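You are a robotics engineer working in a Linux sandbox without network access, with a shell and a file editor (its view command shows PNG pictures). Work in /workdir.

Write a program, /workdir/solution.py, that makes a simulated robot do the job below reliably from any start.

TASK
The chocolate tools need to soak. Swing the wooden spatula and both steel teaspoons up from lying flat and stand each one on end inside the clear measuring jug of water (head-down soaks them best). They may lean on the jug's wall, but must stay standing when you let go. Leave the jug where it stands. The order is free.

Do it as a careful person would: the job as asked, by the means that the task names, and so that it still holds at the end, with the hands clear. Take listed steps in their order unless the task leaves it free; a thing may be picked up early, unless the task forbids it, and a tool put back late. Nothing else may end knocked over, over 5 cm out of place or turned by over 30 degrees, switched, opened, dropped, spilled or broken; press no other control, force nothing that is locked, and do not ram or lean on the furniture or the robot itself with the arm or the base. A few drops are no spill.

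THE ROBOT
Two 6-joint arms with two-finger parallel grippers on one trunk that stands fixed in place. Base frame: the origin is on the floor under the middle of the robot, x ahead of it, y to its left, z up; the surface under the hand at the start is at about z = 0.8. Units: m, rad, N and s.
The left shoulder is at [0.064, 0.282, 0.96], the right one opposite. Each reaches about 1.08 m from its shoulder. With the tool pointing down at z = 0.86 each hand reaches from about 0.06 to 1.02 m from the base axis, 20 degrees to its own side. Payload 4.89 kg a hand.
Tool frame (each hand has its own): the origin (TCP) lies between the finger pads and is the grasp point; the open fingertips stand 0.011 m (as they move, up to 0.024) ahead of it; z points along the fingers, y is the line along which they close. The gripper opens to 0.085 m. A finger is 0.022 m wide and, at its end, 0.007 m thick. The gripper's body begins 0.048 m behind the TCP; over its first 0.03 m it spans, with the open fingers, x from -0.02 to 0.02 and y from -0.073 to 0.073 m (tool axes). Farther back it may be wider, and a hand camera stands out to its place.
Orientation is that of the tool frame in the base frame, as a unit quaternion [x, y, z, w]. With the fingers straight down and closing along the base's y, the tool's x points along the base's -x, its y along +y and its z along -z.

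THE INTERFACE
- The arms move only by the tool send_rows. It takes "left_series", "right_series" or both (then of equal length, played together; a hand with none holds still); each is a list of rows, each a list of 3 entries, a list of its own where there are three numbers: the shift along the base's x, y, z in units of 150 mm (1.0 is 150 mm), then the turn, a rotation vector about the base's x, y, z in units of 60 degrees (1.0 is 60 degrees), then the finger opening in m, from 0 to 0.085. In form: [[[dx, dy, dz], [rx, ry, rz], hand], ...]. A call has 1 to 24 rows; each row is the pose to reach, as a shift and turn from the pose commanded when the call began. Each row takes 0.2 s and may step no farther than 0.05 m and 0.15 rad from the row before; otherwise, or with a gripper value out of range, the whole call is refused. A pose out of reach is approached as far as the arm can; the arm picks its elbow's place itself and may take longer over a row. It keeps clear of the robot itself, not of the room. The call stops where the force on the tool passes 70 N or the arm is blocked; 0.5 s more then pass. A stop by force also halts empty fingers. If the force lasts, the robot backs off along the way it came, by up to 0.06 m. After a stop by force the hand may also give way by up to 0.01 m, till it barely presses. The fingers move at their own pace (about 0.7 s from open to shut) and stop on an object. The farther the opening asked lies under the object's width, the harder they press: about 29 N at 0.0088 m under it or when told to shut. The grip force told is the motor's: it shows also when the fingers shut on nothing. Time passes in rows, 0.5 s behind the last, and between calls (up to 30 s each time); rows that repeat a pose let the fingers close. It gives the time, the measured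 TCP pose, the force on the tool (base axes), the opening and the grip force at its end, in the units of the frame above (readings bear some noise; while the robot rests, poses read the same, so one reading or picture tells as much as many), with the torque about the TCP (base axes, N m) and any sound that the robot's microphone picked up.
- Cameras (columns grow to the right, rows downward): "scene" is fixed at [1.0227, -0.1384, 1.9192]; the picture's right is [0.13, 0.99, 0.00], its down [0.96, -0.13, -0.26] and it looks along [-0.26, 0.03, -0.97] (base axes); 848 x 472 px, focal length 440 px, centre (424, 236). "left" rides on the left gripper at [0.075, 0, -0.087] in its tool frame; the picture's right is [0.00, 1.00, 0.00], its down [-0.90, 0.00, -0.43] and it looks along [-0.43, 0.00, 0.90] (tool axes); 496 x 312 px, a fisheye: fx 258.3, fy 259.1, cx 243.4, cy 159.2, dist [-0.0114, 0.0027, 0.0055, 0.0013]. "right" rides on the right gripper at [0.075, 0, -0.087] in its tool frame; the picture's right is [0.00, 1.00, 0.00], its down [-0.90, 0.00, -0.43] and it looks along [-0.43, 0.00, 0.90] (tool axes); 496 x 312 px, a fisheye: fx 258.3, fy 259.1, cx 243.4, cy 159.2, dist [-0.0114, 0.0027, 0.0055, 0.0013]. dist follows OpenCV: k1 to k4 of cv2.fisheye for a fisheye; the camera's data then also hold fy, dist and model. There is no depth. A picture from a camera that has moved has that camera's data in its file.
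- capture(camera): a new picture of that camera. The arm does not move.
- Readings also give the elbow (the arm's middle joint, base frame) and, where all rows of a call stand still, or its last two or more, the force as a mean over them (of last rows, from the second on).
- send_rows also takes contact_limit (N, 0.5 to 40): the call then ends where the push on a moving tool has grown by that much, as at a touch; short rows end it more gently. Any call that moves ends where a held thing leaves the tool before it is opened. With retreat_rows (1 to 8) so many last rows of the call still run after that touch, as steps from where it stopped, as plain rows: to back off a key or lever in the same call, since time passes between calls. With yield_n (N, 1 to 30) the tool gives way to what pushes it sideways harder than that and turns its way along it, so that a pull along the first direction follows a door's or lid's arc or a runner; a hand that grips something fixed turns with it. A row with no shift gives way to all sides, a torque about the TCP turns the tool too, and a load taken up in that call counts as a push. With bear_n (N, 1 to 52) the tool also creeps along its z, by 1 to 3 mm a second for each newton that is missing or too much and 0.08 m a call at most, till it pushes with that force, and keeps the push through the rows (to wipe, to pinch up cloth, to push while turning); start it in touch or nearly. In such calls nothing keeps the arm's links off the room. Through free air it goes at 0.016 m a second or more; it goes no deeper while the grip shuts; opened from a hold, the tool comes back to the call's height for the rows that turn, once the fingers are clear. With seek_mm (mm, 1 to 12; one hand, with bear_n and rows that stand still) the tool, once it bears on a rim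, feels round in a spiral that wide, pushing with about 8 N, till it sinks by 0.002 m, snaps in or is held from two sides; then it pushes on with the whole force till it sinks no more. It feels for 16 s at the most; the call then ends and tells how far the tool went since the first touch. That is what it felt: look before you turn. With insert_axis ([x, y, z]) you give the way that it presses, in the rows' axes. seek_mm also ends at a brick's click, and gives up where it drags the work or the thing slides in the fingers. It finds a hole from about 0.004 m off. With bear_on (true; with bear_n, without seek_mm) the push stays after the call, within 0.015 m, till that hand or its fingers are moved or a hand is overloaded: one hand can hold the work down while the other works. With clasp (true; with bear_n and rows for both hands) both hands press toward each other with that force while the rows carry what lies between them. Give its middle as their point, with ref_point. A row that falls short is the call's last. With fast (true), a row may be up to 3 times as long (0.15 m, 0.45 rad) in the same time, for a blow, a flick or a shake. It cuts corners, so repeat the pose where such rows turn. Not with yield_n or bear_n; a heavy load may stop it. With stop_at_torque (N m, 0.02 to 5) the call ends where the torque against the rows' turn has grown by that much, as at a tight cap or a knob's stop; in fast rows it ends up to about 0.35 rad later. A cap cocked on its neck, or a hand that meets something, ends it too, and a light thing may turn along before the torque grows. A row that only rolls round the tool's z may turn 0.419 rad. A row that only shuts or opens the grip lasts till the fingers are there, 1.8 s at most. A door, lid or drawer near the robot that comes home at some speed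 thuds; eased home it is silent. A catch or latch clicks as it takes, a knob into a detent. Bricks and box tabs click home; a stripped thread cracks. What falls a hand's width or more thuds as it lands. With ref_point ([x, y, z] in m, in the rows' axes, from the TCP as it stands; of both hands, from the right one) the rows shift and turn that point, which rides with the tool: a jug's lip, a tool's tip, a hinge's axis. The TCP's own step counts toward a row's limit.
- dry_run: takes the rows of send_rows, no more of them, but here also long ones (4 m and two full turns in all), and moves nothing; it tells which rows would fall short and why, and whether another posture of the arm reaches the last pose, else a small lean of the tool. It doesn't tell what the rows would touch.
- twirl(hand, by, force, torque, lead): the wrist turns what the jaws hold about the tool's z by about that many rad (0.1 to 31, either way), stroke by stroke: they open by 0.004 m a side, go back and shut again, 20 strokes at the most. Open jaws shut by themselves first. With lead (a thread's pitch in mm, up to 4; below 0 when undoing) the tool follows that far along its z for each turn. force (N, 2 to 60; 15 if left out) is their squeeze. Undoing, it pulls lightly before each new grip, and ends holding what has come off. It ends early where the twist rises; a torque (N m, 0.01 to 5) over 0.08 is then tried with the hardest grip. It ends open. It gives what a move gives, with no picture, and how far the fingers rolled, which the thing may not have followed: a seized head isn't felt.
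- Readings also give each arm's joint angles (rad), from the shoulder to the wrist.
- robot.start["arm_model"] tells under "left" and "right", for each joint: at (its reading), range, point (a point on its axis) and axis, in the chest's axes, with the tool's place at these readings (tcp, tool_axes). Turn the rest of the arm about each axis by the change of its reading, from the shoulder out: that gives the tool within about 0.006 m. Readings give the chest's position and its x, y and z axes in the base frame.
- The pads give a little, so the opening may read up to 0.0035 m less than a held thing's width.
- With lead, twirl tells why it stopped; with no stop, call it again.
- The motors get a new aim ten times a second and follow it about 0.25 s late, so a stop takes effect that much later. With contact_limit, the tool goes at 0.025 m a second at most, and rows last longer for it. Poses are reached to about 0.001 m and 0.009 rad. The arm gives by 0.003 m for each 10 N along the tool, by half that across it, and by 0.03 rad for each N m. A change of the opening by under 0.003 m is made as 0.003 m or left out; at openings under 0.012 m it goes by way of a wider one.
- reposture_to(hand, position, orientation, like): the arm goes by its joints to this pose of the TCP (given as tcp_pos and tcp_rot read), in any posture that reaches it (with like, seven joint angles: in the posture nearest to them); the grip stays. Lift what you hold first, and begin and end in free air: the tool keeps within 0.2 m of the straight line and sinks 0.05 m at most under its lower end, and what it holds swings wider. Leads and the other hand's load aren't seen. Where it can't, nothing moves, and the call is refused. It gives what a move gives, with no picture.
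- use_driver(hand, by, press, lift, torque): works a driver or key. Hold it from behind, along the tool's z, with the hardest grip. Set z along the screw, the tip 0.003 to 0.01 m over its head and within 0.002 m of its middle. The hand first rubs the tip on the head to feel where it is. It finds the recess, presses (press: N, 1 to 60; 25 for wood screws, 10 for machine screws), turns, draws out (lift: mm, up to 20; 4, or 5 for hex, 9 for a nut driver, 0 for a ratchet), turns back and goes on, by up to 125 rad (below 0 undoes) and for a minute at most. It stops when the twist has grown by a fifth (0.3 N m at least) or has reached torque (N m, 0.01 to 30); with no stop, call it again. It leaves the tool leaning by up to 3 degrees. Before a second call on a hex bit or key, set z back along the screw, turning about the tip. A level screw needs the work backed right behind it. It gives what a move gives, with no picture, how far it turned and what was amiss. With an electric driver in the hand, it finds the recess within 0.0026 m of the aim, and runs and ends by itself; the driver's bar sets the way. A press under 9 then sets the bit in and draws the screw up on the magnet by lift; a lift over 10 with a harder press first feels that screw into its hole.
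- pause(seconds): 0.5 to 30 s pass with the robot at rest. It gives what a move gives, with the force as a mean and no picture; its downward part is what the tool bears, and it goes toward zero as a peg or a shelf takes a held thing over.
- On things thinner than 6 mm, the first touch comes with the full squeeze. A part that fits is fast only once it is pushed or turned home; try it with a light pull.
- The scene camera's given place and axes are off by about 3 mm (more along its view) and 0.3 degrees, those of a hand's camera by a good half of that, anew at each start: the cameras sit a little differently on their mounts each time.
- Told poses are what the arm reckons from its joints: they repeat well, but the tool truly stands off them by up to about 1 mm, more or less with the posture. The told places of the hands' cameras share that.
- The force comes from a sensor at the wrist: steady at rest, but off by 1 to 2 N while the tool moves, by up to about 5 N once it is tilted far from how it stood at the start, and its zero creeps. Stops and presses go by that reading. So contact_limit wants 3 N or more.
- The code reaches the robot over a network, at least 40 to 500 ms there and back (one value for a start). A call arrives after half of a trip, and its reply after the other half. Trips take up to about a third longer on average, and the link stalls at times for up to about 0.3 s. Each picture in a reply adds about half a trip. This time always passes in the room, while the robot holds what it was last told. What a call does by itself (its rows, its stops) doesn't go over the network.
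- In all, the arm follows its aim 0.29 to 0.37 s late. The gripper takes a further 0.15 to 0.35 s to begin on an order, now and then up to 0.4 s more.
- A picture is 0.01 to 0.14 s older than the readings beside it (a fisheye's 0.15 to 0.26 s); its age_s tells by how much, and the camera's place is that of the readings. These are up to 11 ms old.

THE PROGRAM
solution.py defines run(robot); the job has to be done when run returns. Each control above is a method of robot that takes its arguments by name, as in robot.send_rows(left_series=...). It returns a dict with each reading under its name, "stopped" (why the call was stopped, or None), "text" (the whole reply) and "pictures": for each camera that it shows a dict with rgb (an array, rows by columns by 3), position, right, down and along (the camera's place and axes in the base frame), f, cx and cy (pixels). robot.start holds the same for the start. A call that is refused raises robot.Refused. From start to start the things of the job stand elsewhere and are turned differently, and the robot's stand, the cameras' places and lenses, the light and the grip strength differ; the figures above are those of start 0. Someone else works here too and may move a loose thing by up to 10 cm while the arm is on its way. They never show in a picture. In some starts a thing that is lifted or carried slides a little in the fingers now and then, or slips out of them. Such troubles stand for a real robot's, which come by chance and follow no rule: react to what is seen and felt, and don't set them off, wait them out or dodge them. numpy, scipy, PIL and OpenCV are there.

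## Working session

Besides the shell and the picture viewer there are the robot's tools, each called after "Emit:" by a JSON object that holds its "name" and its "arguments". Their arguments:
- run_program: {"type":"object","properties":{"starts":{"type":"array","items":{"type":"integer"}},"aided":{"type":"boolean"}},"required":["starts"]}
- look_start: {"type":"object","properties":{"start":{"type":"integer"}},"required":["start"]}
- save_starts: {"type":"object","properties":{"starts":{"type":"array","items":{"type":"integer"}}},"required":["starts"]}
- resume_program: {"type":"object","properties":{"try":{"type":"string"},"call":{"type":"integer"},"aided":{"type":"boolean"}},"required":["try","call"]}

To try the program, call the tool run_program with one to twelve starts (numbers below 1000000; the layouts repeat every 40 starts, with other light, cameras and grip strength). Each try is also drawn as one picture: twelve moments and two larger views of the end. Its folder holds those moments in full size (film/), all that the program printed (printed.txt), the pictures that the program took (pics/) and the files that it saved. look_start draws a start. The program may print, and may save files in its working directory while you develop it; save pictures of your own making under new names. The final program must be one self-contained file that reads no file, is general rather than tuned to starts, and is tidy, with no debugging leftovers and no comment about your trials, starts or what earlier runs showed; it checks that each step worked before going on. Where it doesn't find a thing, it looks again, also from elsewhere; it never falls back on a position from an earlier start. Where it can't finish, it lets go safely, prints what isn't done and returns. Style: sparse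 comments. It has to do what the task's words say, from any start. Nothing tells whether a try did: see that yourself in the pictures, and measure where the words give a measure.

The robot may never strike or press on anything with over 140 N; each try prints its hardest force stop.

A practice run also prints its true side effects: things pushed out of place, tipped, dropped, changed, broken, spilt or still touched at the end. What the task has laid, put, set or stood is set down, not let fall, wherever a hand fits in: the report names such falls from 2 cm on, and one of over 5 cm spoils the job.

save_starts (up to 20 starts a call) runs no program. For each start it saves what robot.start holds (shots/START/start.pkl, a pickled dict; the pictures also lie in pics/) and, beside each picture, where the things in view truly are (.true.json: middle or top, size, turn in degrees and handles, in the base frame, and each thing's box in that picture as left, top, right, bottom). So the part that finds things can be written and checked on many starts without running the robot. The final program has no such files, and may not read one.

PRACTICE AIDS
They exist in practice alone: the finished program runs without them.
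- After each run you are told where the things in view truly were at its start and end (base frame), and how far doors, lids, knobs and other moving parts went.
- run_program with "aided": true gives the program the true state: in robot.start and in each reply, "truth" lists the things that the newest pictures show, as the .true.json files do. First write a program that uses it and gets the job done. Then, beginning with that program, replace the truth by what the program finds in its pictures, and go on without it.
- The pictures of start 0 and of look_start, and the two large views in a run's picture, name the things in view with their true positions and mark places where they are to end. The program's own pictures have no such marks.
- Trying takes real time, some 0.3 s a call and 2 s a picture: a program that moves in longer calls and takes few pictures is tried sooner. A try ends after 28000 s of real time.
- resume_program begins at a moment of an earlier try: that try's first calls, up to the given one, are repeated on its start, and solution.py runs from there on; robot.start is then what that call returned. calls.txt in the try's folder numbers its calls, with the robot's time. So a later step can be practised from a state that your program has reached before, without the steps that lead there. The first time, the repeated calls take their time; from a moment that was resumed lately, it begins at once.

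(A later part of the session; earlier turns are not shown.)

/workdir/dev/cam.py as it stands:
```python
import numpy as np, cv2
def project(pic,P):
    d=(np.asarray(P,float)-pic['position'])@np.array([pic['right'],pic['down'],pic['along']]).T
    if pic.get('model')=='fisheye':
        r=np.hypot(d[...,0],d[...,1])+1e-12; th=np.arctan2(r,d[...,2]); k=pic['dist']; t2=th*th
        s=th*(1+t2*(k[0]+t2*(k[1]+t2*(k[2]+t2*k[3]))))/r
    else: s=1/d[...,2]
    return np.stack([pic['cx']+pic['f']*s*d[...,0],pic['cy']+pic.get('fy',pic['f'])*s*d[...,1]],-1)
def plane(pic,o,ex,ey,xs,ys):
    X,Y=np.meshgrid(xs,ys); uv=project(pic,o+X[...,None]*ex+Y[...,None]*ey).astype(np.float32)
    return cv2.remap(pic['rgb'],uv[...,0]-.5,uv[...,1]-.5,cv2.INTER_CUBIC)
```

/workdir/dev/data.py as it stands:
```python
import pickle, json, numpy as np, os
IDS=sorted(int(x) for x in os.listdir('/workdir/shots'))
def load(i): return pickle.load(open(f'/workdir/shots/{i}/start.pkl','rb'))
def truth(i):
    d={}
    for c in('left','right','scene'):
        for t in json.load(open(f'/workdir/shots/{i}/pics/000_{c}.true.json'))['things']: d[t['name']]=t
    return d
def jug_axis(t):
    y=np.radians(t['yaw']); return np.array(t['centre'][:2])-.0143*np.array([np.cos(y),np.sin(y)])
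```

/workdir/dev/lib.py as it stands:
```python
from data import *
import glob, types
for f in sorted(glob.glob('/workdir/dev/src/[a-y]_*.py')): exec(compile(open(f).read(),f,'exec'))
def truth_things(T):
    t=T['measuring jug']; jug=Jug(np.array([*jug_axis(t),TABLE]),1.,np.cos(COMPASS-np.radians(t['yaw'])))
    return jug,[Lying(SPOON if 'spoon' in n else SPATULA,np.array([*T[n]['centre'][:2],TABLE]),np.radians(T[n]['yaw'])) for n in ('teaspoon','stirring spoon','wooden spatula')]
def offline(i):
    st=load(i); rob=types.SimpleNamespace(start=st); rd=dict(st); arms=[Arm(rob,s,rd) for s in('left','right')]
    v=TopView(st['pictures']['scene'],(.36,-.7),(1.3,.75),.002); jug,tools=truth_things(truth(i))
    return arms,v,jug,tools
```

```bash
cd /workdir; cat dev/src/e_job.py dev/src/z_debug.py
```

```text
# ---------------------------------------------------------------- the job

LIKELY = {SPOON: 0.55, SPATULA: 0.43}
SURE = {SPOON: 0.48, SPATULA: 0.42}
JUG_SURE = 0.22
REACH = 1.12
LOOKOUTS = grid((0.68, 0.85), (-0.3, 0.0, 0.3), (TABLE,))
NOTHING = np.empty((0, 3))


class Job:
    def __init__(self, robot):
        self.robot, self.readings = robot, dict(robot.start)
        self.troubles = (Interrupted, robot.Refused)
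        self.arms = [Arm(robot, side, self.readings) for side in ("left", "right")]
        self.todo = [SPOON, SPOON, SPATULA]
        self.standing, self.misses = [], []
        self.room = self.jug_in_scene = self.taken = None

    def view(self, camera, low, high, cell):
        self.readings.update(self.robot.pause(seconds=0.5))
        picture = self.robot.capture(camera=camera)["pictures"][camera]
        hidden = np.any([silhouette(picture, *arm.balls()) for arm in self.arms], 0)
        return TopView(picture, low, high, cell, hidden)

    def close_view(self, arm, middle, half):
        return self.view(arm.side, middle - half, middle + half, 0.001)

    def nearest(self, place):
        return min(self.arms, key=lambda arm: np.linalg.norm(arm.base - place))

    def go(self, arm, position, axes, held=NOTHING):
        for other in self.arms:
            if other is not arm:
                self.park(other)
        goal = arm.solve(position, axes)
        if not np.isfinite(arm.strain(goal)):
            raise Interrupted(f"the {arm.side} hand cannot reach {position.round(2)}")
        opening = 0.0 if len(held) else WIDE
        arm.follow(self.room.route(arm, goal, np.vstack([hand_points(opening, 0.02), held])), opening)

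    def park(self, arm):
        if np.abs(arm.joints - arm.home).max() > 0.1 and not arm.holds:
            arm.follow(self.room.route(arm, arm.home, hand_points(WIDE, 0.02)), WIDE)

    def overlook(self, place, half):
        """A view of a stretch of the table from a hand's camera high above it."""
        arm = self.nearest(place)
        inward = np.arctan2(*(arm.base - place)[1::-1])
        self.go(arm, place + 0.13 * heading(inward) + 0.34 * UP, tool_axes(inward, 0.0))
        return self.close_view(arm, place, half)

    def sweep(self):
        for place in LOOKOUTS + [0.1, 0, 0]:
            with suppress(Interrupted):
                yield self.overlook(place, 0.3)

    def find_jug(self, scene):
        """Settle where the jug stands, unless the scene camera shows it unmoved."""
        in_scene = scene.find_jug()
        if self.jug_in_scene and apart(in_scene, self.jug_in_scene) < 0.005:
            return
        self.room = Room(scene, in_scene, self.standing)
        for guess in chain([in_scene], (view.find_jug() for view in self.sweep())):
            if guess.score > JUG_SURE:
                self.room, arm = Room(scene, guess, self.standing), self.nearest(guess.position)
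                with suppress(Interrupted):
                    self.look_at_jug(arm, np.arctan2(*(arm.base - guess.position)[1::-1]))
                    self.jug_in_scene = in_scene
                    return
        raise Interrupted("the jug is nowhere to be seen")

    def look_at_jug(self, arm, yaw, held=NOTHING):
        """Bring the jug's place up to date from above, with a held tool beside it and over the table."""
        for turn in (0, 0.7, -0.7, 0):
            jug, axes = self.room.jug, tool_axes(yaw + turn, -0.15)
            above = jug.position + 0.03 * heading(yaw + turn) + max(0.3, 0.18 - (held @ axes[2]).min(initial=0)) * UP
            places = above + np.array([[0.08], [-0.08]]) * axes[:, 1] * bool(len(held))
            costs = (arm.strain(arm.solve(places, axes[None])) + np.linalg.norm(places - arm.position, axis=1)
                     + 10 * np.maximum(0, self.room.front + 0.1 - places[:, 0]))
            if np.isfinite(costs).any():
                self.go(arm, places[costs.argmin()], axes, held)
                view = self.close_view(arm, jug.position, 0.22)
                seen = view.find_jug()
                if seen.score > JUG_SURE + 0.5 * apart(seen, jug):
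                    self.room.jug = seen
                    if apart(seen, jug) < 0.025:
                        seen.votes += jug.votes
                        return view
        self.jug_in_scene = None
        raise Interrupted("the jug is not where it seemed")

    def candidates(self, view, shape, least):
        """What may be a tool that still lies on the table, the likeliest first."""
        def merit(tool):
            return tool.score - 0.12 * sum(apart(tool, miss) < 0.03 for miss in self.misses)

        found = [tool for tool in view.find_tools(shape)
                 if merit(tool) > least and not view.behind(self.room.jug, tool.position, 0.055)
                 and np.linalg.norm(self.nearest(tool.position).base - tool.position) < REACH]
        return sorted(found, key=merit, reverse=True)[:self.todo.count(shape)]

    def survey(self):
        """The tool to take next: a teaspoon while one is left, as the spatula would stand in the hand's way."""
        scene = self.view("scene", (0.36, -0.7), (1.3, 0.75), 0.002)
        self.find_jug(scene)
        in_scene = {shape: self.candidates(scene, shape, LIKELY[shape]) for shape in dict.fromkeys(self.todo)}
        for shape, likely in in_scene.items():
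            for found in chain([likely], (self.candidates(view, shape, SURE[shape]) for view in self.sweep())):
                if found:
                    others = [tool for tool in chain(*in_scene.values()) if tool is not found[0]]
                    self.room = Room(scene, self.room.jug, self.standing, [found[0], *others])
                    return found[0]
        raise Interrupted("no tool in sight")

    def spot_again(self, view, tool):
        """The tool as a close view shows it; the farther it has moved, the better it has to match."""
        best = max(view.find_tools(tool.shape, 30), key=lambda seen: seen.score - apart(seen, tool))
        return best if best.score - min(apart(best, tool), 0.1) > SURE[tool.shape] else None

    def pick_up(self, tool, patience):
        """Pinch and lift a tool; gives the pick, and the spot to lay it on if it cannot go into the jug yet."""
        for _ in range(5):
            pick, spot = self.room.plan(self.arms, tool, patience)
            if pick is None:
                break
            position, axes = pick.pose(tool)
            self.go(pick.arm, position + pick.grip.hover(axes), axes)
            half = tool.shape.end + 0.13
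            seen = self.spot_again(self.close_view(pick.arm, tool.position, half), tool)
            if seen and self.still_fits(pick, tool, seen):
                self.pinch(pick, seen)
                return pick, spot
            if not seen:
                seen = self.spot_again(self.overlook(tool.position, half), tool)
                if not seen:
                    break
                pick.arm.failures[pick.grip] += apart(seen, tool) < 0.02
            tool = seen
        self.misses.append(tool)
        raise Interrupted(f"no {tool.shape.name} to take hold of at {tool.position.round(2)}")

    def still_fits(self, pick, planned, seen):
        cost = self.room.reach_down(pick.arm, pick.grip, seen.position[None], np.array([seen.yaw]), pick.skew)[0]
        return apart(planned, seen) < 0.025 and abs(wrap(planned.yaw - seen.yaw)) < 0.2 and cost < pick.cost + 1

    def pinch(self, pick, tool):
        arm, grip = pick.arm, pick.grip
        position, axes = pick.pose(tool)
        arm.move(position + 0.05 * UP, axes, grip.opening(pick.skew))
        touch = position + (fingertip(0.01) - fingertip(arm.opening)) * axes[:, 2]
        arm.move(touch + 0.025 * UP, axes)
        on_table = arm.feel(touch - 0.008 * UP, 0.002) and arm.position[2] < touch[2] + 0.004
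        if on_table:
            arm.move(arm.position + 0.0005 * UP)
            arm.pinch()
        self.taken = grip, position, axes
        if not arm.holds:
            arm.failures[grip] += 1
            raise Interrupted(f"missed the {tool.shape.name}" if on_table else "the fingers did not meet the table")
        arm.move(arm.position + 0.03 * UP, step=0.012)
        arm.move(position + 0.1 * UP, step=0.025)
        if not arm.holds:
            raise Interrupted(f"lost the {tool.shape.name}")

    def lay_down(self, arm, grip, position, axes):
        self.go(arm, position + grip.hover(axes), axes, grip.held())
        arm.move(position + 0.03 * UP)
        arm.feel(position - 0.006 * UP, 0.002)
        arm.move(arm.position + 0.001 * UP)
        arm.grip(0.034)
        arm.move(position + 0.04 * UP)

    def put_in(self, arm, grip):
        blocked = []
        for _ in range(4):
            stand = self.room.stand(arm, grip, blocked)
            if stand:
                self.look_at_jug(arm, stand.side + np.pi * (stand.axes[:, 0] @ heading(stand.side) < 0), grip.held())
                stand = self.room.stand(arm, grip, blocked)
            if not stand:
                break
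            self.go(arm, stand.position + ABOVE_JUG, stand.axes, grip.held())
            if self.lower(arm, stand):
                return self.let_go(arm, stand)
            blocked.append(stand)
            arm.move(stand.position + ABOVE_JUG, step=0.015)
        raise Interrupted(f"the {grip.shape.name} does not get down to the jug's floor")

    def lower(self, arm, stand):
        """Lower the held tool; gives whether it now rests on the floor with the jug's water round it."""
        if arm.feel(stand.position + 0.018 * UP, 0.02) or not arm.feel(stand.position - 0.012 * UP, 0.0013, 3):
            return False
        jug = self.room.jug
        view = self.close_view(arm, jug.position, 0.2)
        return arm.holds and self.water(view, jug) > 0.2

    def water(self, view, jug):
        return climb(view.water_match, jug.position[:2], (0.005, 0.005), 4)[1]

    def let_go(self, arm, stand):
        arm.move(arm.position + 0.0005 * UP)
        if stand.shape is SPOON:
            arm.grip(0.016)
            arm.move(arm.position + 0.03 * (UP - stand.axes[:, 2]), step=0.012)
            arm.move(arm.position + 0.06 * UP)
        else:
            arm.grip(0.045)
            away = -heading(stand.side) * np.sign(heading(stand.side) @ stand.axes[:, 2])
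            arm.move(arm.position + 0.09 * away + 0.05 * UP, step=0.02)
        self.todo.remove(stand.shape)
        self.standing.append(stand)
        if stand.shape is SPOON:
            self.look_at_jug(arm, stand.side + np.pi)
        else:
            self.close_view(arm, self.room.jug.position, 0.02)

    def stand_next(self):
        tool = self.survey()
        for patience in (0.9, 2.0, 4.0, 8.0):
            pick, spot = self.pick_up(tool, patience)
            if spot is None:
                return self.put_in(pick.arm, pick.grip)
            self.lay_down(pick.arm, pick.grip, *pick.grip.pose(spot.position, level_axes(spot.yaw)))
            tool = spot

    def withdraw(self, arm):
        """Rise clear of the table and the jug, lay a tool that is still held back where it was, and park."""
        if arm.opening == 0 and not arm.holds:
            arm.grip(0.016)
        points = np.vstack([hand_points(arm.opening, 0.02), self.taken[0].held() if arm.holds else NOTHING])
        points = carried(arm.position, arm.axes, points)
        near_jug = np.linalg.norm((points - self.room.jug.position)[:, :2], axis=1) < RIM_RADIUS
        rise = (np.where(near_jug, JUG_RIM, CLUTTER_TOP) + 0.02 - points[:, 2]).max()
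        if rise > 0:
            arm.line(arm.position + rise * UP, step=0.015)
        if arm.holds:
            self.lay_down(arm, *self.taken)
        self.park(arm)

    def clear_hands(self):
        for arm, _ in product(self.arms, range(3)):
            try:
                self.withdraw(arm)
            except self.troubles as trouble:
                print("Backing off:", trouble)
                with suppress(*self.troubles):
                    arm.line(arm.position + 0.05 * UP, step=0.02)

    def run(self):
        for _ in range(14):
            try:
                self.stand_next()
            except self.troubles as trouble:
                print("Trying again:", trouble)
            self.clear_hands()
            if not self.todo:
                return print("The spatula and both teaspoons stand in the jug.")
        print("Not standing in the jug:", ", ".join(shape.name for shape in self.todo))


def run(robot):
    Job(robot).run()


import pickle as _pickle, sys as _sys, time as _time
_S = {"truth": {}, "n": 0, "t": 0}
_NAMES = {"teaspoon": "R", "stirring spoon": "L", "wooden spatula": "W", "measuring jug": "J"}


def _log(*a):
    with open("log.txt", "a") as f:
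        _print("%6.1f" % _S["t"], *a, file=f)


def _note(r):
    _S["t"] = r.get("time", _S["t"])
    for t in r.get("truth") or []:
        k = _NAMES.get(t["name"])
        if k:
            _S["truth"][k] = t


def _stack():
    f, names = _sys._getframe(2), []
    while f:
        if isinstance(f.f_locals.get("self"), Job) and not f.f_code.co_name.startswith("<"):
            names.append(f.f_code.co_name)
        f = f.f_back
    return "/".join(n for n in names[::-1] if n not in ("run", "stand_next", "wrapper", "view", "close_view"))


class _Robot:
    def __init__(self, robot):
        self._r, self.start, self.Refused = robot, robot.start, robot.Refused
        self._last = dict(robot.start)
        _note(robot.start)

    def send_rows(self, **k):
        side = "left" if "left_series" in k else "right"
        try:
            r = self._r.send_rows(**k)
        except self.Refused as e:
            _log("REFUSED", e)
            raise
        _note(r)
        self._last = r
        _log("  rows", _stack(), side[0], len(k[side + "_series"]), r[side + "_tcp_pos"], "gap", r[side + "_finger_gap"],
             "F", r[side + "_wrist_force"], "TOUCH" if "tool changed" in (r["stopped"] or "") else (r["stopped"] or "")[:110], "SOUND " + str(r.get("sound")) if r.get("sound") else "")
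        return r

    def capture(self, camera):
        r = self._r.capture(camera=camera)
        _note(r)
        _S["n"] += 1
        now = {_NAMES[t["name"]]: t for t in r.get("truth") or [] if t["name"] in _NAMES}
        _pickle.dump(dict(camera=camera, picture=r["pictures"][camera], readings={k: v for k, v in self._last.items() if k not in ("pictures", "truth")},
                          truth=dict(_S["truth"]), now=now, tag=_stack(), extra=_S.get("extra"), start={k: self.start[k] for k in ("arm_model", "chest position")}),
                     open("c%03d.pkl" % _S["n"], "wb"))
        _log("PIC", _S["n"], camera, _stack(), " ".join("%s%s y%d t%d z%s" % (k, t["centre"], t["yaw"], t["tilt"], t["foot_top_z"]) for k, t in now.items()))
        return r

    def __getattr__(self, name):
        def call(**k):
            r = getattr(self._r, name)(**k)
            _note(r)
            if "time" in r:
                self._last = r
            return r
        return call


def _show(x):
    if isinstance(x, (list, tuple)):
        return "[" + ", ".join(_show(y) for y in x) + "]"
    if isinstance(x, (Lying, Jug)):
        return "%s(%.3f %.3f y%.0f s%.2f)" % (x.shape.name if isinstance(x, Lying) else "jug", *x.position[:2], np.degrees(x.yaw), x.score)
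    if isinstance(x, Pick):
        _S["extra"] = (x.arm.side, x.grip.shape.name, x.grip.station, x.grip.tilt, x.grip.reverse)
        return "pick(%s u%.3f tilt%.0f rev%d skew%.0f c%.2f)" % (x.arm.side, x.grip.station, np.degrees(x.grip.tilt), x.grip.reverse, np.degrees(x.skew), x.cost)
    if isinstance(x, Stand):
        return "stand(side%.0f %s z%s c%.2f)" % (np.degrees(x.side), x.position.round(4), x.axes[:, 2].round(2), x.cost)
    if isinstance(x, (float, np.floating)):
        return "%.3f" % x
    if isinstance(x, np.ndarray):
        return str(x.round(3).tolist())
    return type(x).__name__ if isinstance(x, (Grip, Arm)) else str(x)


def _trace(cls, name, cut=None):
    if not hasattr(cls, name):
        return
    plain = getattr(cls, name)

    def wrapper(self, *a, **k):
        t = _time.time()
        out = plain(self, *a, **k)
        if name != "stand" or _sys._getframe(1).f_code.co_name not in ("plan", "finals", "<listcomp>"):
            _log(name.upper(), _show(out[:cut] if cut else out), "%.1fs" % (_time.time() - t))
        return out
    setattr(cls, name, wrapper)


_trace(TopView, "find_tools", 4)
_trace(TopView, "find_jug")
for _n in ("plan", "stand"):
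    _trace(Room, _n)
for _n in ("survey", "water", "look_in_jug", "spot_again"):
    _trace(Job, _n)
_print = print


def print(*a):
    _log("PRINT", *a)
    _print("%.0f" % _S["t"], *a)


def run(robot):
    robot = _Robot(robot)
    Job(robot).run()
    robot.capture(camera="scene")
```

```bash
cd /workdir; cat dev/fit_held.py dev/held_data.py dev/story.py dev/sheet.py
```

```text
from held_data import *
import time
def seen_from(picture, origin, axes):
    turned = {name: np.array(picture[name]) @ axes for name in ("right", "down", "along")}
    return {**picture, **turned, "position": (picture["position"] - origin) @ axes + TABLE * UP}
def fit(d,show=False):
    g=d['grip']; shape=g.shape
    rob=types.SimpleNamespace(start=d['start']); arm=Arm(rob,d['side'],d['readings'])
    hidden=silhouette(d['picture'],*arm.balls())
    view=TopView(seen_from(d['picture'],d['o'],d['A']),(g.station,-0.07),(shape.end*1.7,0.07),0.001,hidden)
    pinch=np.array([g.station,0,shape.height(g.station)])
    def frames(t):
        axes=Rotation.from_euler('ZY',t[:,[2,1]]).as_matrix()
        return pinch+TABLE*UP+(axes@(t[:,:1]*[1,0,0]-pinch)[...,None])[...,0],axes
    def raw(t): return view.part_match(shape,shape.parts[-1],*frames(t),0.2)
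    def score(t): return raw(t)-KS*t[:,0]**2-KP*np.abs(t[:,1])-5*t[:,2]**2
    T=grid((0,),np.radians(np.arange(-6,18.1,1)),np.radians((-2,0,2)))
    v=score(T); best,val=climb(score,T[v.argmax()],(0.004,0.02,0.02),4)
    p,a=frames(best[None]); tip=p[0]+a[0]@shape.tip-TABLE*UP-shape.tip
    return best,val,tip,raw(np.zeros((1,3)))[0],view
KS,KP=2000,.3
if __name__=='__main__':
  for d in held_cases('01*'):
    if d['tag']=='put_in': continue
    t=time.time(); best,val,tip,nom,view=fit(d)
    print(d['file'],d['key'],d['tag'][7:].ljust(12),d['gap'],'true',(d['dtip']*1000).round(0),'est',(tip*1000).round(0),'err %3.0f'%((tip-d['dtip'])[2]*1000),'s%.2f nom %.2f'%(val,nom),'FLIP' if d['gap']<.004 else '','%.1fs'%(time.time()-t))
from lib import *
def held_cases(pattern='0[01][019]*',tags=('put_in/look_at_jug','put_in/lower','put_in')):
    for r in sorted(glob.glob(f'/workdir/runs/{pattern}')):
        for f in sorted(glob.glob(r+'/c*.pkl')):
            d=pickle.load(open(f,'rb'))
            if not d.get('extra') or d['camera']=='scene' or d['tag'] not in tags: continue
            side,name,station,tilt,rev=d['extra']; rd=d['readings']
            if d['camera']!=side or rd[side+'_gripper_force']<10 or rd[side+'_finger_gap']<.001: continue
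            p=np.array(rd[side+'_tcp_pos']); R=Rotation.from_quat(rd[side+'_tcp_rot']).as_matrix()
            g=Grip(SPOON if name=='teaspoon' else SPATULA,station,tilt,rev)
            A=R@g.axes.T; o=p-A@g.position
            ks=[k for k in d['truth'] if k!='J' and (k=='W')==(name!='teaspoon')]
            k=min(ks,key=lambda k:np.linalg.norm(d['truth'][k]['centre']-o)); t=d['truth'][k]
            c=np.array(t['centre']); h=np.array(t['handles'][0]); tl=np.radians(t['tilt']); yw=np.radians(t['yaw'])
            gap=rd[side+'_finger_gap']
            # object's z axis: in the hand's xz plane, at the told tilt
            best=None
            for down in (0,1):
                for ph in np.radians(np.arange(-25,25,.25)):
                    B=A@Rotation.from_euler('y',ph).as_matrix()@np.diag([1,-1,-1] if down else [1,1,1])
                    e=abs(np.arccos(B[2,2])-tl)/.02+np.linalg.norm(c+B[:,0]*(-.0195 if name=='teaspoon' else -.0617)-h)/.002
                    if name=='teaspoon' and abs(B[2,0])<.97: e+=abs(wrap(np.arctan2(B[1,0],B[0,0])-yw))/.5
                    if best is None or e<best[0]: best=(e,B,down,ph)
            _,B,down,ph=best
            tip=c+B@[g.shape.end,0,g.shape.tip[2]-(.007 if name=='teaspoon' else .0057)]
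            d.update(file=f[14:],grip=g,A=A,o=o,p=p,R=R,gap=gap,side=side,dtip=(tip-o)@A-g.shape.tip,down=down,pivot=np.degrees(ph),fiterr=best[0],key=k)
            yield d
if __name__=='__main__':
    ims=[]
    for d in held_cases():
        print(d['file'],d['key'],d['tag'].ljust(20),'tilt%.0f'%np.degrees(d['grip'].tilt),d['gap'],(d['dtip']*1000).round(0),'down',d['down'],'pivot %.1f'%d['pivot'],'e%.1f'%d['fiterr'])
        if d['key']!='W' and d['tag']=='put_in/look_at_jug' and '011' in d['file']:
            im=d['picture']['rgb'][20:,183:303].copy(); cv2.putText(im,d['file'][9:15],(2,12),0,.4,(255,0,0),1); ims.append(cv2.resize(im,None,fx=1.5,fy=1.5))
    while len(ims)%8: ims.append(ims[0]*0)
    from PIL import Image
    Image.fromarray(np.vstack([np.hstack(ims[i:i+8]) for i in range(0,len(ims),8)])).save('z.png')
import sys,glob,re
for r in sys.argv[1:]:
  for d in sorted(glob.glob(f'/workdir/runs/{r}*')):
    print('=====',d)
    for l in open(d+'/log.txt'):
        l=l.rstrip()
        if ' PLAN ' in l or 'PRINT' in l or ' WATER ' in l or 'LOOK_IN' in l: print(l[:150])
        elif 'rows' in l and (re.search(r'pinch . 1 .* gap 0\.0(0|1[0-4])',l) or 'left the tool' in l or '/lower' in l): print(re.sub(r' F \[.*?\]','',l)[:110])
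        elif 'PIC' in l and ('put_in' in l or ' scene  ' in l):
            p=l.split(); print(' '.join(p[:3]),p[4][-18:],' '.join('%s(%s y%s t%s %s)'%m for m in re.findall(r'([LRW])\[(.*?)\] y(\S+) t(\S+) z\[(.*?)\]',l) if float(m[4].split(',')[1])>.83))
import sys,pickle,numpy as np,cv2
from PIL import Image
from cam import project
run=sys.argv[1]; out=[]
import glob
run=glob.glob(f'/workdir/runs/{run}*')[0]
for n in sys.argv[2:]:
    d=pickle.load(open(f'{run}/c{int(n):03d}.pkl','rb')); im=d['picture']['rgb']
    if d['camera']=='scene':
        p=d['picture']; c=np.array(d['truth']['J']['centre']) if 'J' in d['truth'] else np.array([.72,-.14,.87]); v=c-p['position']; z=v@p['along']
        u,w=int(p['cx']+p['f']*(v@p['right'])/z),int(p['cy']+p['f']*(v@p['down'])/z)
        im=cv2.resize(im[max(0,w-52):w+52,max(0,u-83):u+83],(496,312),interpolation=cv2.INTER_CUBIC)
    im=im.copy(); cv2.putText(im,f"{n} {d['tag']}",(4,14),0,.45,(255,0,0),1); out.append(im)
while len(out)%3: out.append(out[0]*0)
Image.fromarray(np.vstack([np.hstack(out[i:i+3]) for i in range(0,len(out),3)])).save('z.png')
```

```bash
cd /workdir; ls runs/011_start1 | head -80; cat runs/011_start1/printed.txt; cat dev/lib.py; python dev/story.py 011_start3
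```

```text
c001.pkl
c002.pkl
c003.pkl
c004.pkl
c005.pkl
c006.pkl
c007.pkl
c008.pkl
c009.pkl
c010.pkl
c011.pkl
c012.pkl
c013.pkl
c014.pkl
c015.pkl
c016.pkl
c017.pkl
c018.pkl
c019.pkl
c020.pkl
c021.pkl
c022.pkl
c023.pkl
c024.pkl
c025.pkl
calls.txt
film
film.png
log.txt
pics
printed.txt
solution.py
83 Trying again: the left hand did not arrive (stopped in row 3 (left hand): the held thing left the tool; the commanded pose is now the measured one)
206 Trying again: the left hand did not arrive (stopped in row 3 (left hand): the held thing left the tool; the commanded pose is now the measured one)
330 The spatula and both teaspoons stand in the jug.
from data import *
import glob, types
for f in sorted(glob.glob('/workdir/dev/src/[a-y]_*.py')): exec(compile(open(f).read(),f,'exec'))
def truth_things(T):
    t=T['measuring jug']; jug=Jug(np.array([*jug_axis(t),TABLE]),1.,np.cos(COMPASS-np.radians(t['yaw'])))
    return jug,[Lying(SPOON if 'spoon' in n else SPATULA,np.array([*T[n]['centre'][:2],TABLE]),np.radians(T[n]['yaw'])) for n in ('teaspoon','stirring spoon','wooden spatula')]
def offline(i):
    st=load(i); rob=types.SimpleNamespace(start=st); rd=dict(st); arms=[Arm(rob,s,rd) for s in('left','right')]
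    v=TopView(st['pictures']['scene'],(.36,-.7),(1.3,.75),.002); jug,tools=truth_things(truth(i))
    return arms,v,jug,tools
===== /workdir/runs/011_start3
   8.3 PLAN [pick(left u-0.003 tilt0 rev1 skew0 c0.04), teaspoon(0.728 0.200 y340 s1.00)] 2.0s
  33.9   rows pick_up/pinch l 1 [0.8473, 0.3203, 0.8244] gap 0.0069
  48.0 PLAN [pick(right u-0.033 tilt56 rev0 skew0 c0.00), None] 0.0s
  71.8   rows pick_up/pinch r 1 [0.6879, 0.2185, 0.8223] gap 0.0081
82.7 PIC 5 put_in/look_at_jug L(0.707, -0.209, 1.052 y175 t65 0.986, 1.119)
  91.4   rows put_in/lower r 8 [0.7607, -0.2897, 0.9424] gap 0.0081
  96.2   rows put_in/lower r 24 [0.7606, -0.2897, 0.9199] gap 0.0081 TOUCH
97.3 PIC 6 put_in/lower L(0.772, -0.289, 0.873 y162 t84 0.803, 0.944)
  97.3 WATER 0.565 0.0s
105.5 PIC 7 let_go/look_at_jug L(0.78, -0.29, 0.872 y167 t78 0.801, 0.942)
 109.8 PLAN [pick(right u-0.030 tilt-25 rev1 skew40 c2.18), teaspoon(0.728 -0.080 y0 s1.00)] 1.6s
 139.1   rows pick_up/pinch r 1 [1.0229, -0.1427, 0.8267] gap 0.0027
 153.7 PLAN [pick(right u-0.033 tilt56 rev0 skew0 c0.00), None] 0.0s
 162.1 PLAN [pick(right u-0.033 tilt56 rev0 skew0 c0.00), None] 0.0s
 177.1   rows pick_up/pinch r 1 [0.6846, -0.0783, 0.8225] gap 0.0081
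184.5 PIC 12 put_in/look_at_jug L(0.78, -0.29, 0.872 y167 t78 0.801, 0.942) R(0.829, -0.281, 1.053 y-57 t67 0.984, 1.121)
 193.2   rows put_in/lower r 8 [0.7399, -0.2719, 0.9423] gap 0.0075
 197.9   rows put_in/lower r 24 [0.74, -0.2718, 0.9199] gap 0.0075 TOUCH
199.0 PIC 13 put_in/lower L(0.78, -0.29, 0.872 y167 t78 0.801, 0.942) R(0.735, -0.262, 0.873 y-42 t85 0.802, 0.944)
 199.0 WATER 0.542 0.0s
207.8 PIC 14 let_go/look_at_jug L(0.78, -0.29, 0.872 y167 t78 0.801, 0.942) R(0.731, -0.255, 0.872 y-54 t79 0.801, 0.943)
 216.0 PLAN [pick(left u0.030 tilt0 rev0 skew10 c0.12), spatula(0.728 0.360 y80 s1.00)] 0.8s
 232.2 PRINT Trying again: the fingers did not meet the table
 238.2 PLAN [pick(left u0.030 tilt0 rev1 skew0 c0.00), spatula(0.728 0.320 y60 s1.00)] 0.6s
 259.6   rows pick_up/pinch l 1 [0.6565, 0.4636, 0.8243] gap 0.0111
 277.2 PLAN [pick(right u-0.035 tilt50 rev0 skew0 c0.00), None] 0.0s
 301.0   rows pick_up/pinch r 1 [0.7033, 0.2846, 0.8239] gap 0.012
312.4 PIC 20 put_in/look_at_jug L(0.78, -0.29, 0.872 y167 t78 0.801, 0.942) R(0.731, -0.255, 0.872 y-54 t79 0.801, 0.943) W(0.798, -0.36, 1.109 y-122 t58 0.979, 1.238)
 321.9   rows put_in/lower r 8 [0.7115, -0.3518, 1.0135] gap 0.012
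 326.4   rows put_in/lower r 23 [0.7118, -0.3519, 0.9926] gap 0.012 TOUCH
327.5 PIC 21 put_in/lower L(0.78, -0.29, 0.872 y167 t78 0.801, 0.942) R(0.731, -0.255, 0.872 y-54 t79 0.801, 0.943) W(0.724, -0.33, 0.951 y62 t99 0.803, 1.099)
 327.5 WATER 0.548 0.0s
333.1 PIC 22 put_in/let_go L(0.78, -0.29, 0.872 y166 t78 0.801, 0.942) R(0.731, -0.255, 0.872 y-53 t79 0.801, 0.943) W(0.723, -0.34, 0.947 y67 t106 0.801, 1.093)
 337.6 PRINT The spatula and both teaspoons stand in the jug.
337.6 PIC 23 L[0.78, L(0.78, -0.29, 0.872 y166 t78 0.801, 0.942) R(0.731, -0.255, 0.872 y-53 t79 0.801, 0.943) W(0.723, -0.34, 0.947 y67 t106 0.801, 1.093)
```

View /workdir/start0/pics/000_scene.png

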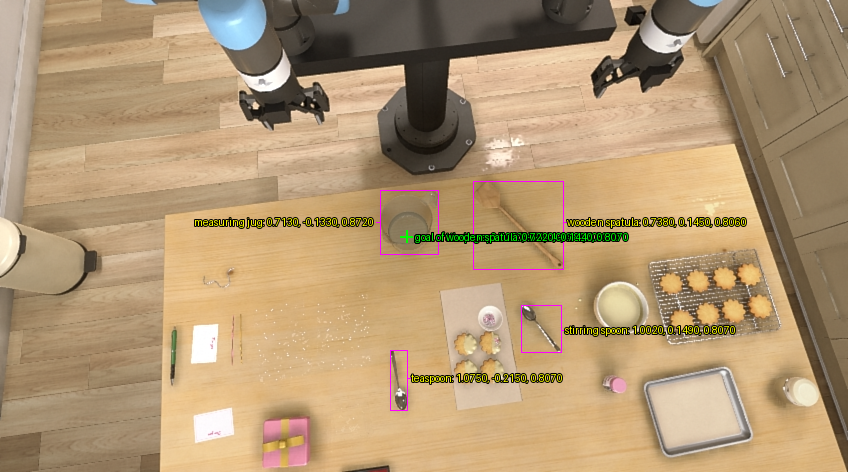

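```bash
cd /workdir; awk '$1>214 && $1<262' runs/011_start3/log.txt | cut -c1-260
```

```text
 215.0   rows clear_hands/withdraw/park r 2 [0.4842, -0.5995, 1.1807] gap 0.0849 F [0.1, -0.1, 0.0]  
 216.0 PIC 15 scene survey L[0.78, -0.29, 0.872] y167 t78 z[0.801, 0.942] J[0.746, -0.274, 0.872] y82 t0 z[0.8, 0.945] R[0.731, -0.255, 0.872] y-54 t79 z[0.801, 0.943] W[0.622, 0.422, 0.806] y-86 t0 z[0.8, 0.811]
 216.0 FIND_JUG jug(0.742 -0.278 y84 s0.57) 0.1s
 216.0 FIND_TOOLS [spatula(0.617 0.431 y-86 s0.63), spatula(1.151 0.476 y-85 s0.42), spatula(0.615 0.455 y95 s0.31), spatula(1.009 -0.016 y7 s0.28)] 2.9s
 216.0 SURVEY spatula(0.617 0.431 y-86 s0.63) 5.6s
 216.0 PLAN [pick(left u0.030 tilt0 rev0 skew10 c0.12), spatula(0.728 0.360 y80 s1.00)] 0.8s
 223.2   rows pick_up/go l 11 [0.6189, 0.4001, 0.9643] gap 0.0852 F [0.0, 0.6, 0.1]  
 224.3 PIC 16 left pick_up L[0.78, -0.29, 0.872] y167 t78 z[0.801, 0.942] J[0.746, -0.274, 0.872] y82 t0 z[0.8, 0.945] R[0.731, -0.255, 0.872] y-54 t79 z[0.801, 0.943] W[0.622, 0.422, 0.806] y-86 t0 z[0.8, 0.811]
 224.3 FIND_TOOLS [spatula(0.628 0.422 y-89 s0.66), spatula(0.637 0.401 y-84 s0.30), spatula(0.438 0.605 y-9 s0.30), spatula(0.590 0.421 y-106 s0.28)] 1.9s
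 224.3 SPOT_AGAIN spatula(0.628 0.422 y-89 s0.66) 1.9s
 228.0   rows pick_up/pinch l 4 [0.6276, 0.3926, 0.8748] gap 0.0303 F [0.0, 0.1, -0.1]  
 229.0   rows pick_up/pinch l 1 [0.6284, 0.3908, 0.8493] gap 0.0303 F [0.5, 0.2, -0.2]  
 232.2   rows pick_up/pinch l 17 [0.6283, 0.3918, 0.8288] gap 0.0303 F [-0.5, 0.6, 1.1] TOUCH 
 232.2 PRINT Trying again: the fingers did not meet the table
 234.1   rows clear_hands/withdraw l 6 [0.6277, 0.3916, 0.9086] gap 0.0303 F [0.0, 0.3, 0.0]  
 237.1   rows clear_hands/withdraw/park l 11 [0.4837, 0.5988, 1.1806] gap 0.0852 F [0.1, -0.3, 0.2]  
 238.2 PIC 17 scene survey L[0.78, -0.29, 0.872] y167 t78 z[0.801, 0.942] J[0.746, -0.274, 0.872] y82 t0 z[0.8, 0.945] R[0.731, -0.255, 0.872] y-54 t79 z[0.801, 0.943] W[0.655, 0.492, 0.806] y-87 t20 z[0.79, 0.821]
 238.2 FIND_JUG jug(0.742 -0.278 y84 s0.58) 0.1s
 238.2 FIND_TOOLS [spatula(0.649 0.503 y-87 s0.68), spatula(1.151 0.476 y-85 s0.42), spatula(0.651 0.531 y96 s0.34), spatula(1.010 -0.014 y8 s0.26)] 3.1s
 238.2 SURVEY spatula(0.649 0.503 y-87 s0.68) 5.4s
 238.2 PLAN [pick(left u0.030 tilt0 rev1 skew0 c0.00), spatula(0.728 0.320 y60 s1.00)] 0.6s
 247.4   rows pick_up/go l 21 [0.6502, 0.4845, 0.964] gap 0.0852 F [0.2, 0.4, 0.3]  
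 248.4 PIC 18 left pick_up L[0.78, -0.29, 0.872] y167 t78 z[0.801, 0.942] J[0.746, -0.274, 0.872] y82 t0 z[0.8, 0.945] R[0.731, -0.255, 0.872] y-54 t79 z[0.801, 0.943] W[0.655, 0.492, 0.806] y-87 t20 z[0.79, 0.821]
 248.4 FIND_TOOLS [spatula(0.656 0.494 y-88 s0.67), spatula(0.504 0.630 y-94 s0.31), spatula(0.437 0.321 y63 s0.29), spatula(0.656 0.463 y-87 s0.27)] 1.6s
 248.4 SPOT_AGAIN spatula(0.656 0.494 y-88 s0.67) 1.6s
 252.5   rows pick_up/pinch l 4 [0.6565, 0.4643, 0.8742] gap 0.0303 F [-0.3, 0.3, 0.6]  
 253.4   rows pick_up/pinch l 1 [0.6569, 0.4635, 0.849] gap 0.0303 F [-0.2, -0.2, 0.2]  
 257.2   rows pick_up/pinch l 17 [0.6566, 0.4637, 0.8235] gap 0.0303 F [-0.1, 0.2, 1.5] TOUCH 
 258.2   rows pick_up/pinch l 1 [0.6566, 0.4637, 0.8235] gap 0.0303 F [-0.3, 0.0, 0.5]  
 259.6   rows pick_up/pinch l 1 [0.6565, 0.4636, 0.8243] gap 0.0111 F [-0.5, 0.2, 2.4]  
 260.9   rows pick_up/pinch l 3 [0.6562, 0.4635, 0.8539] gap 0.0111 F [-0.2, 0.4, -0.7]  
```

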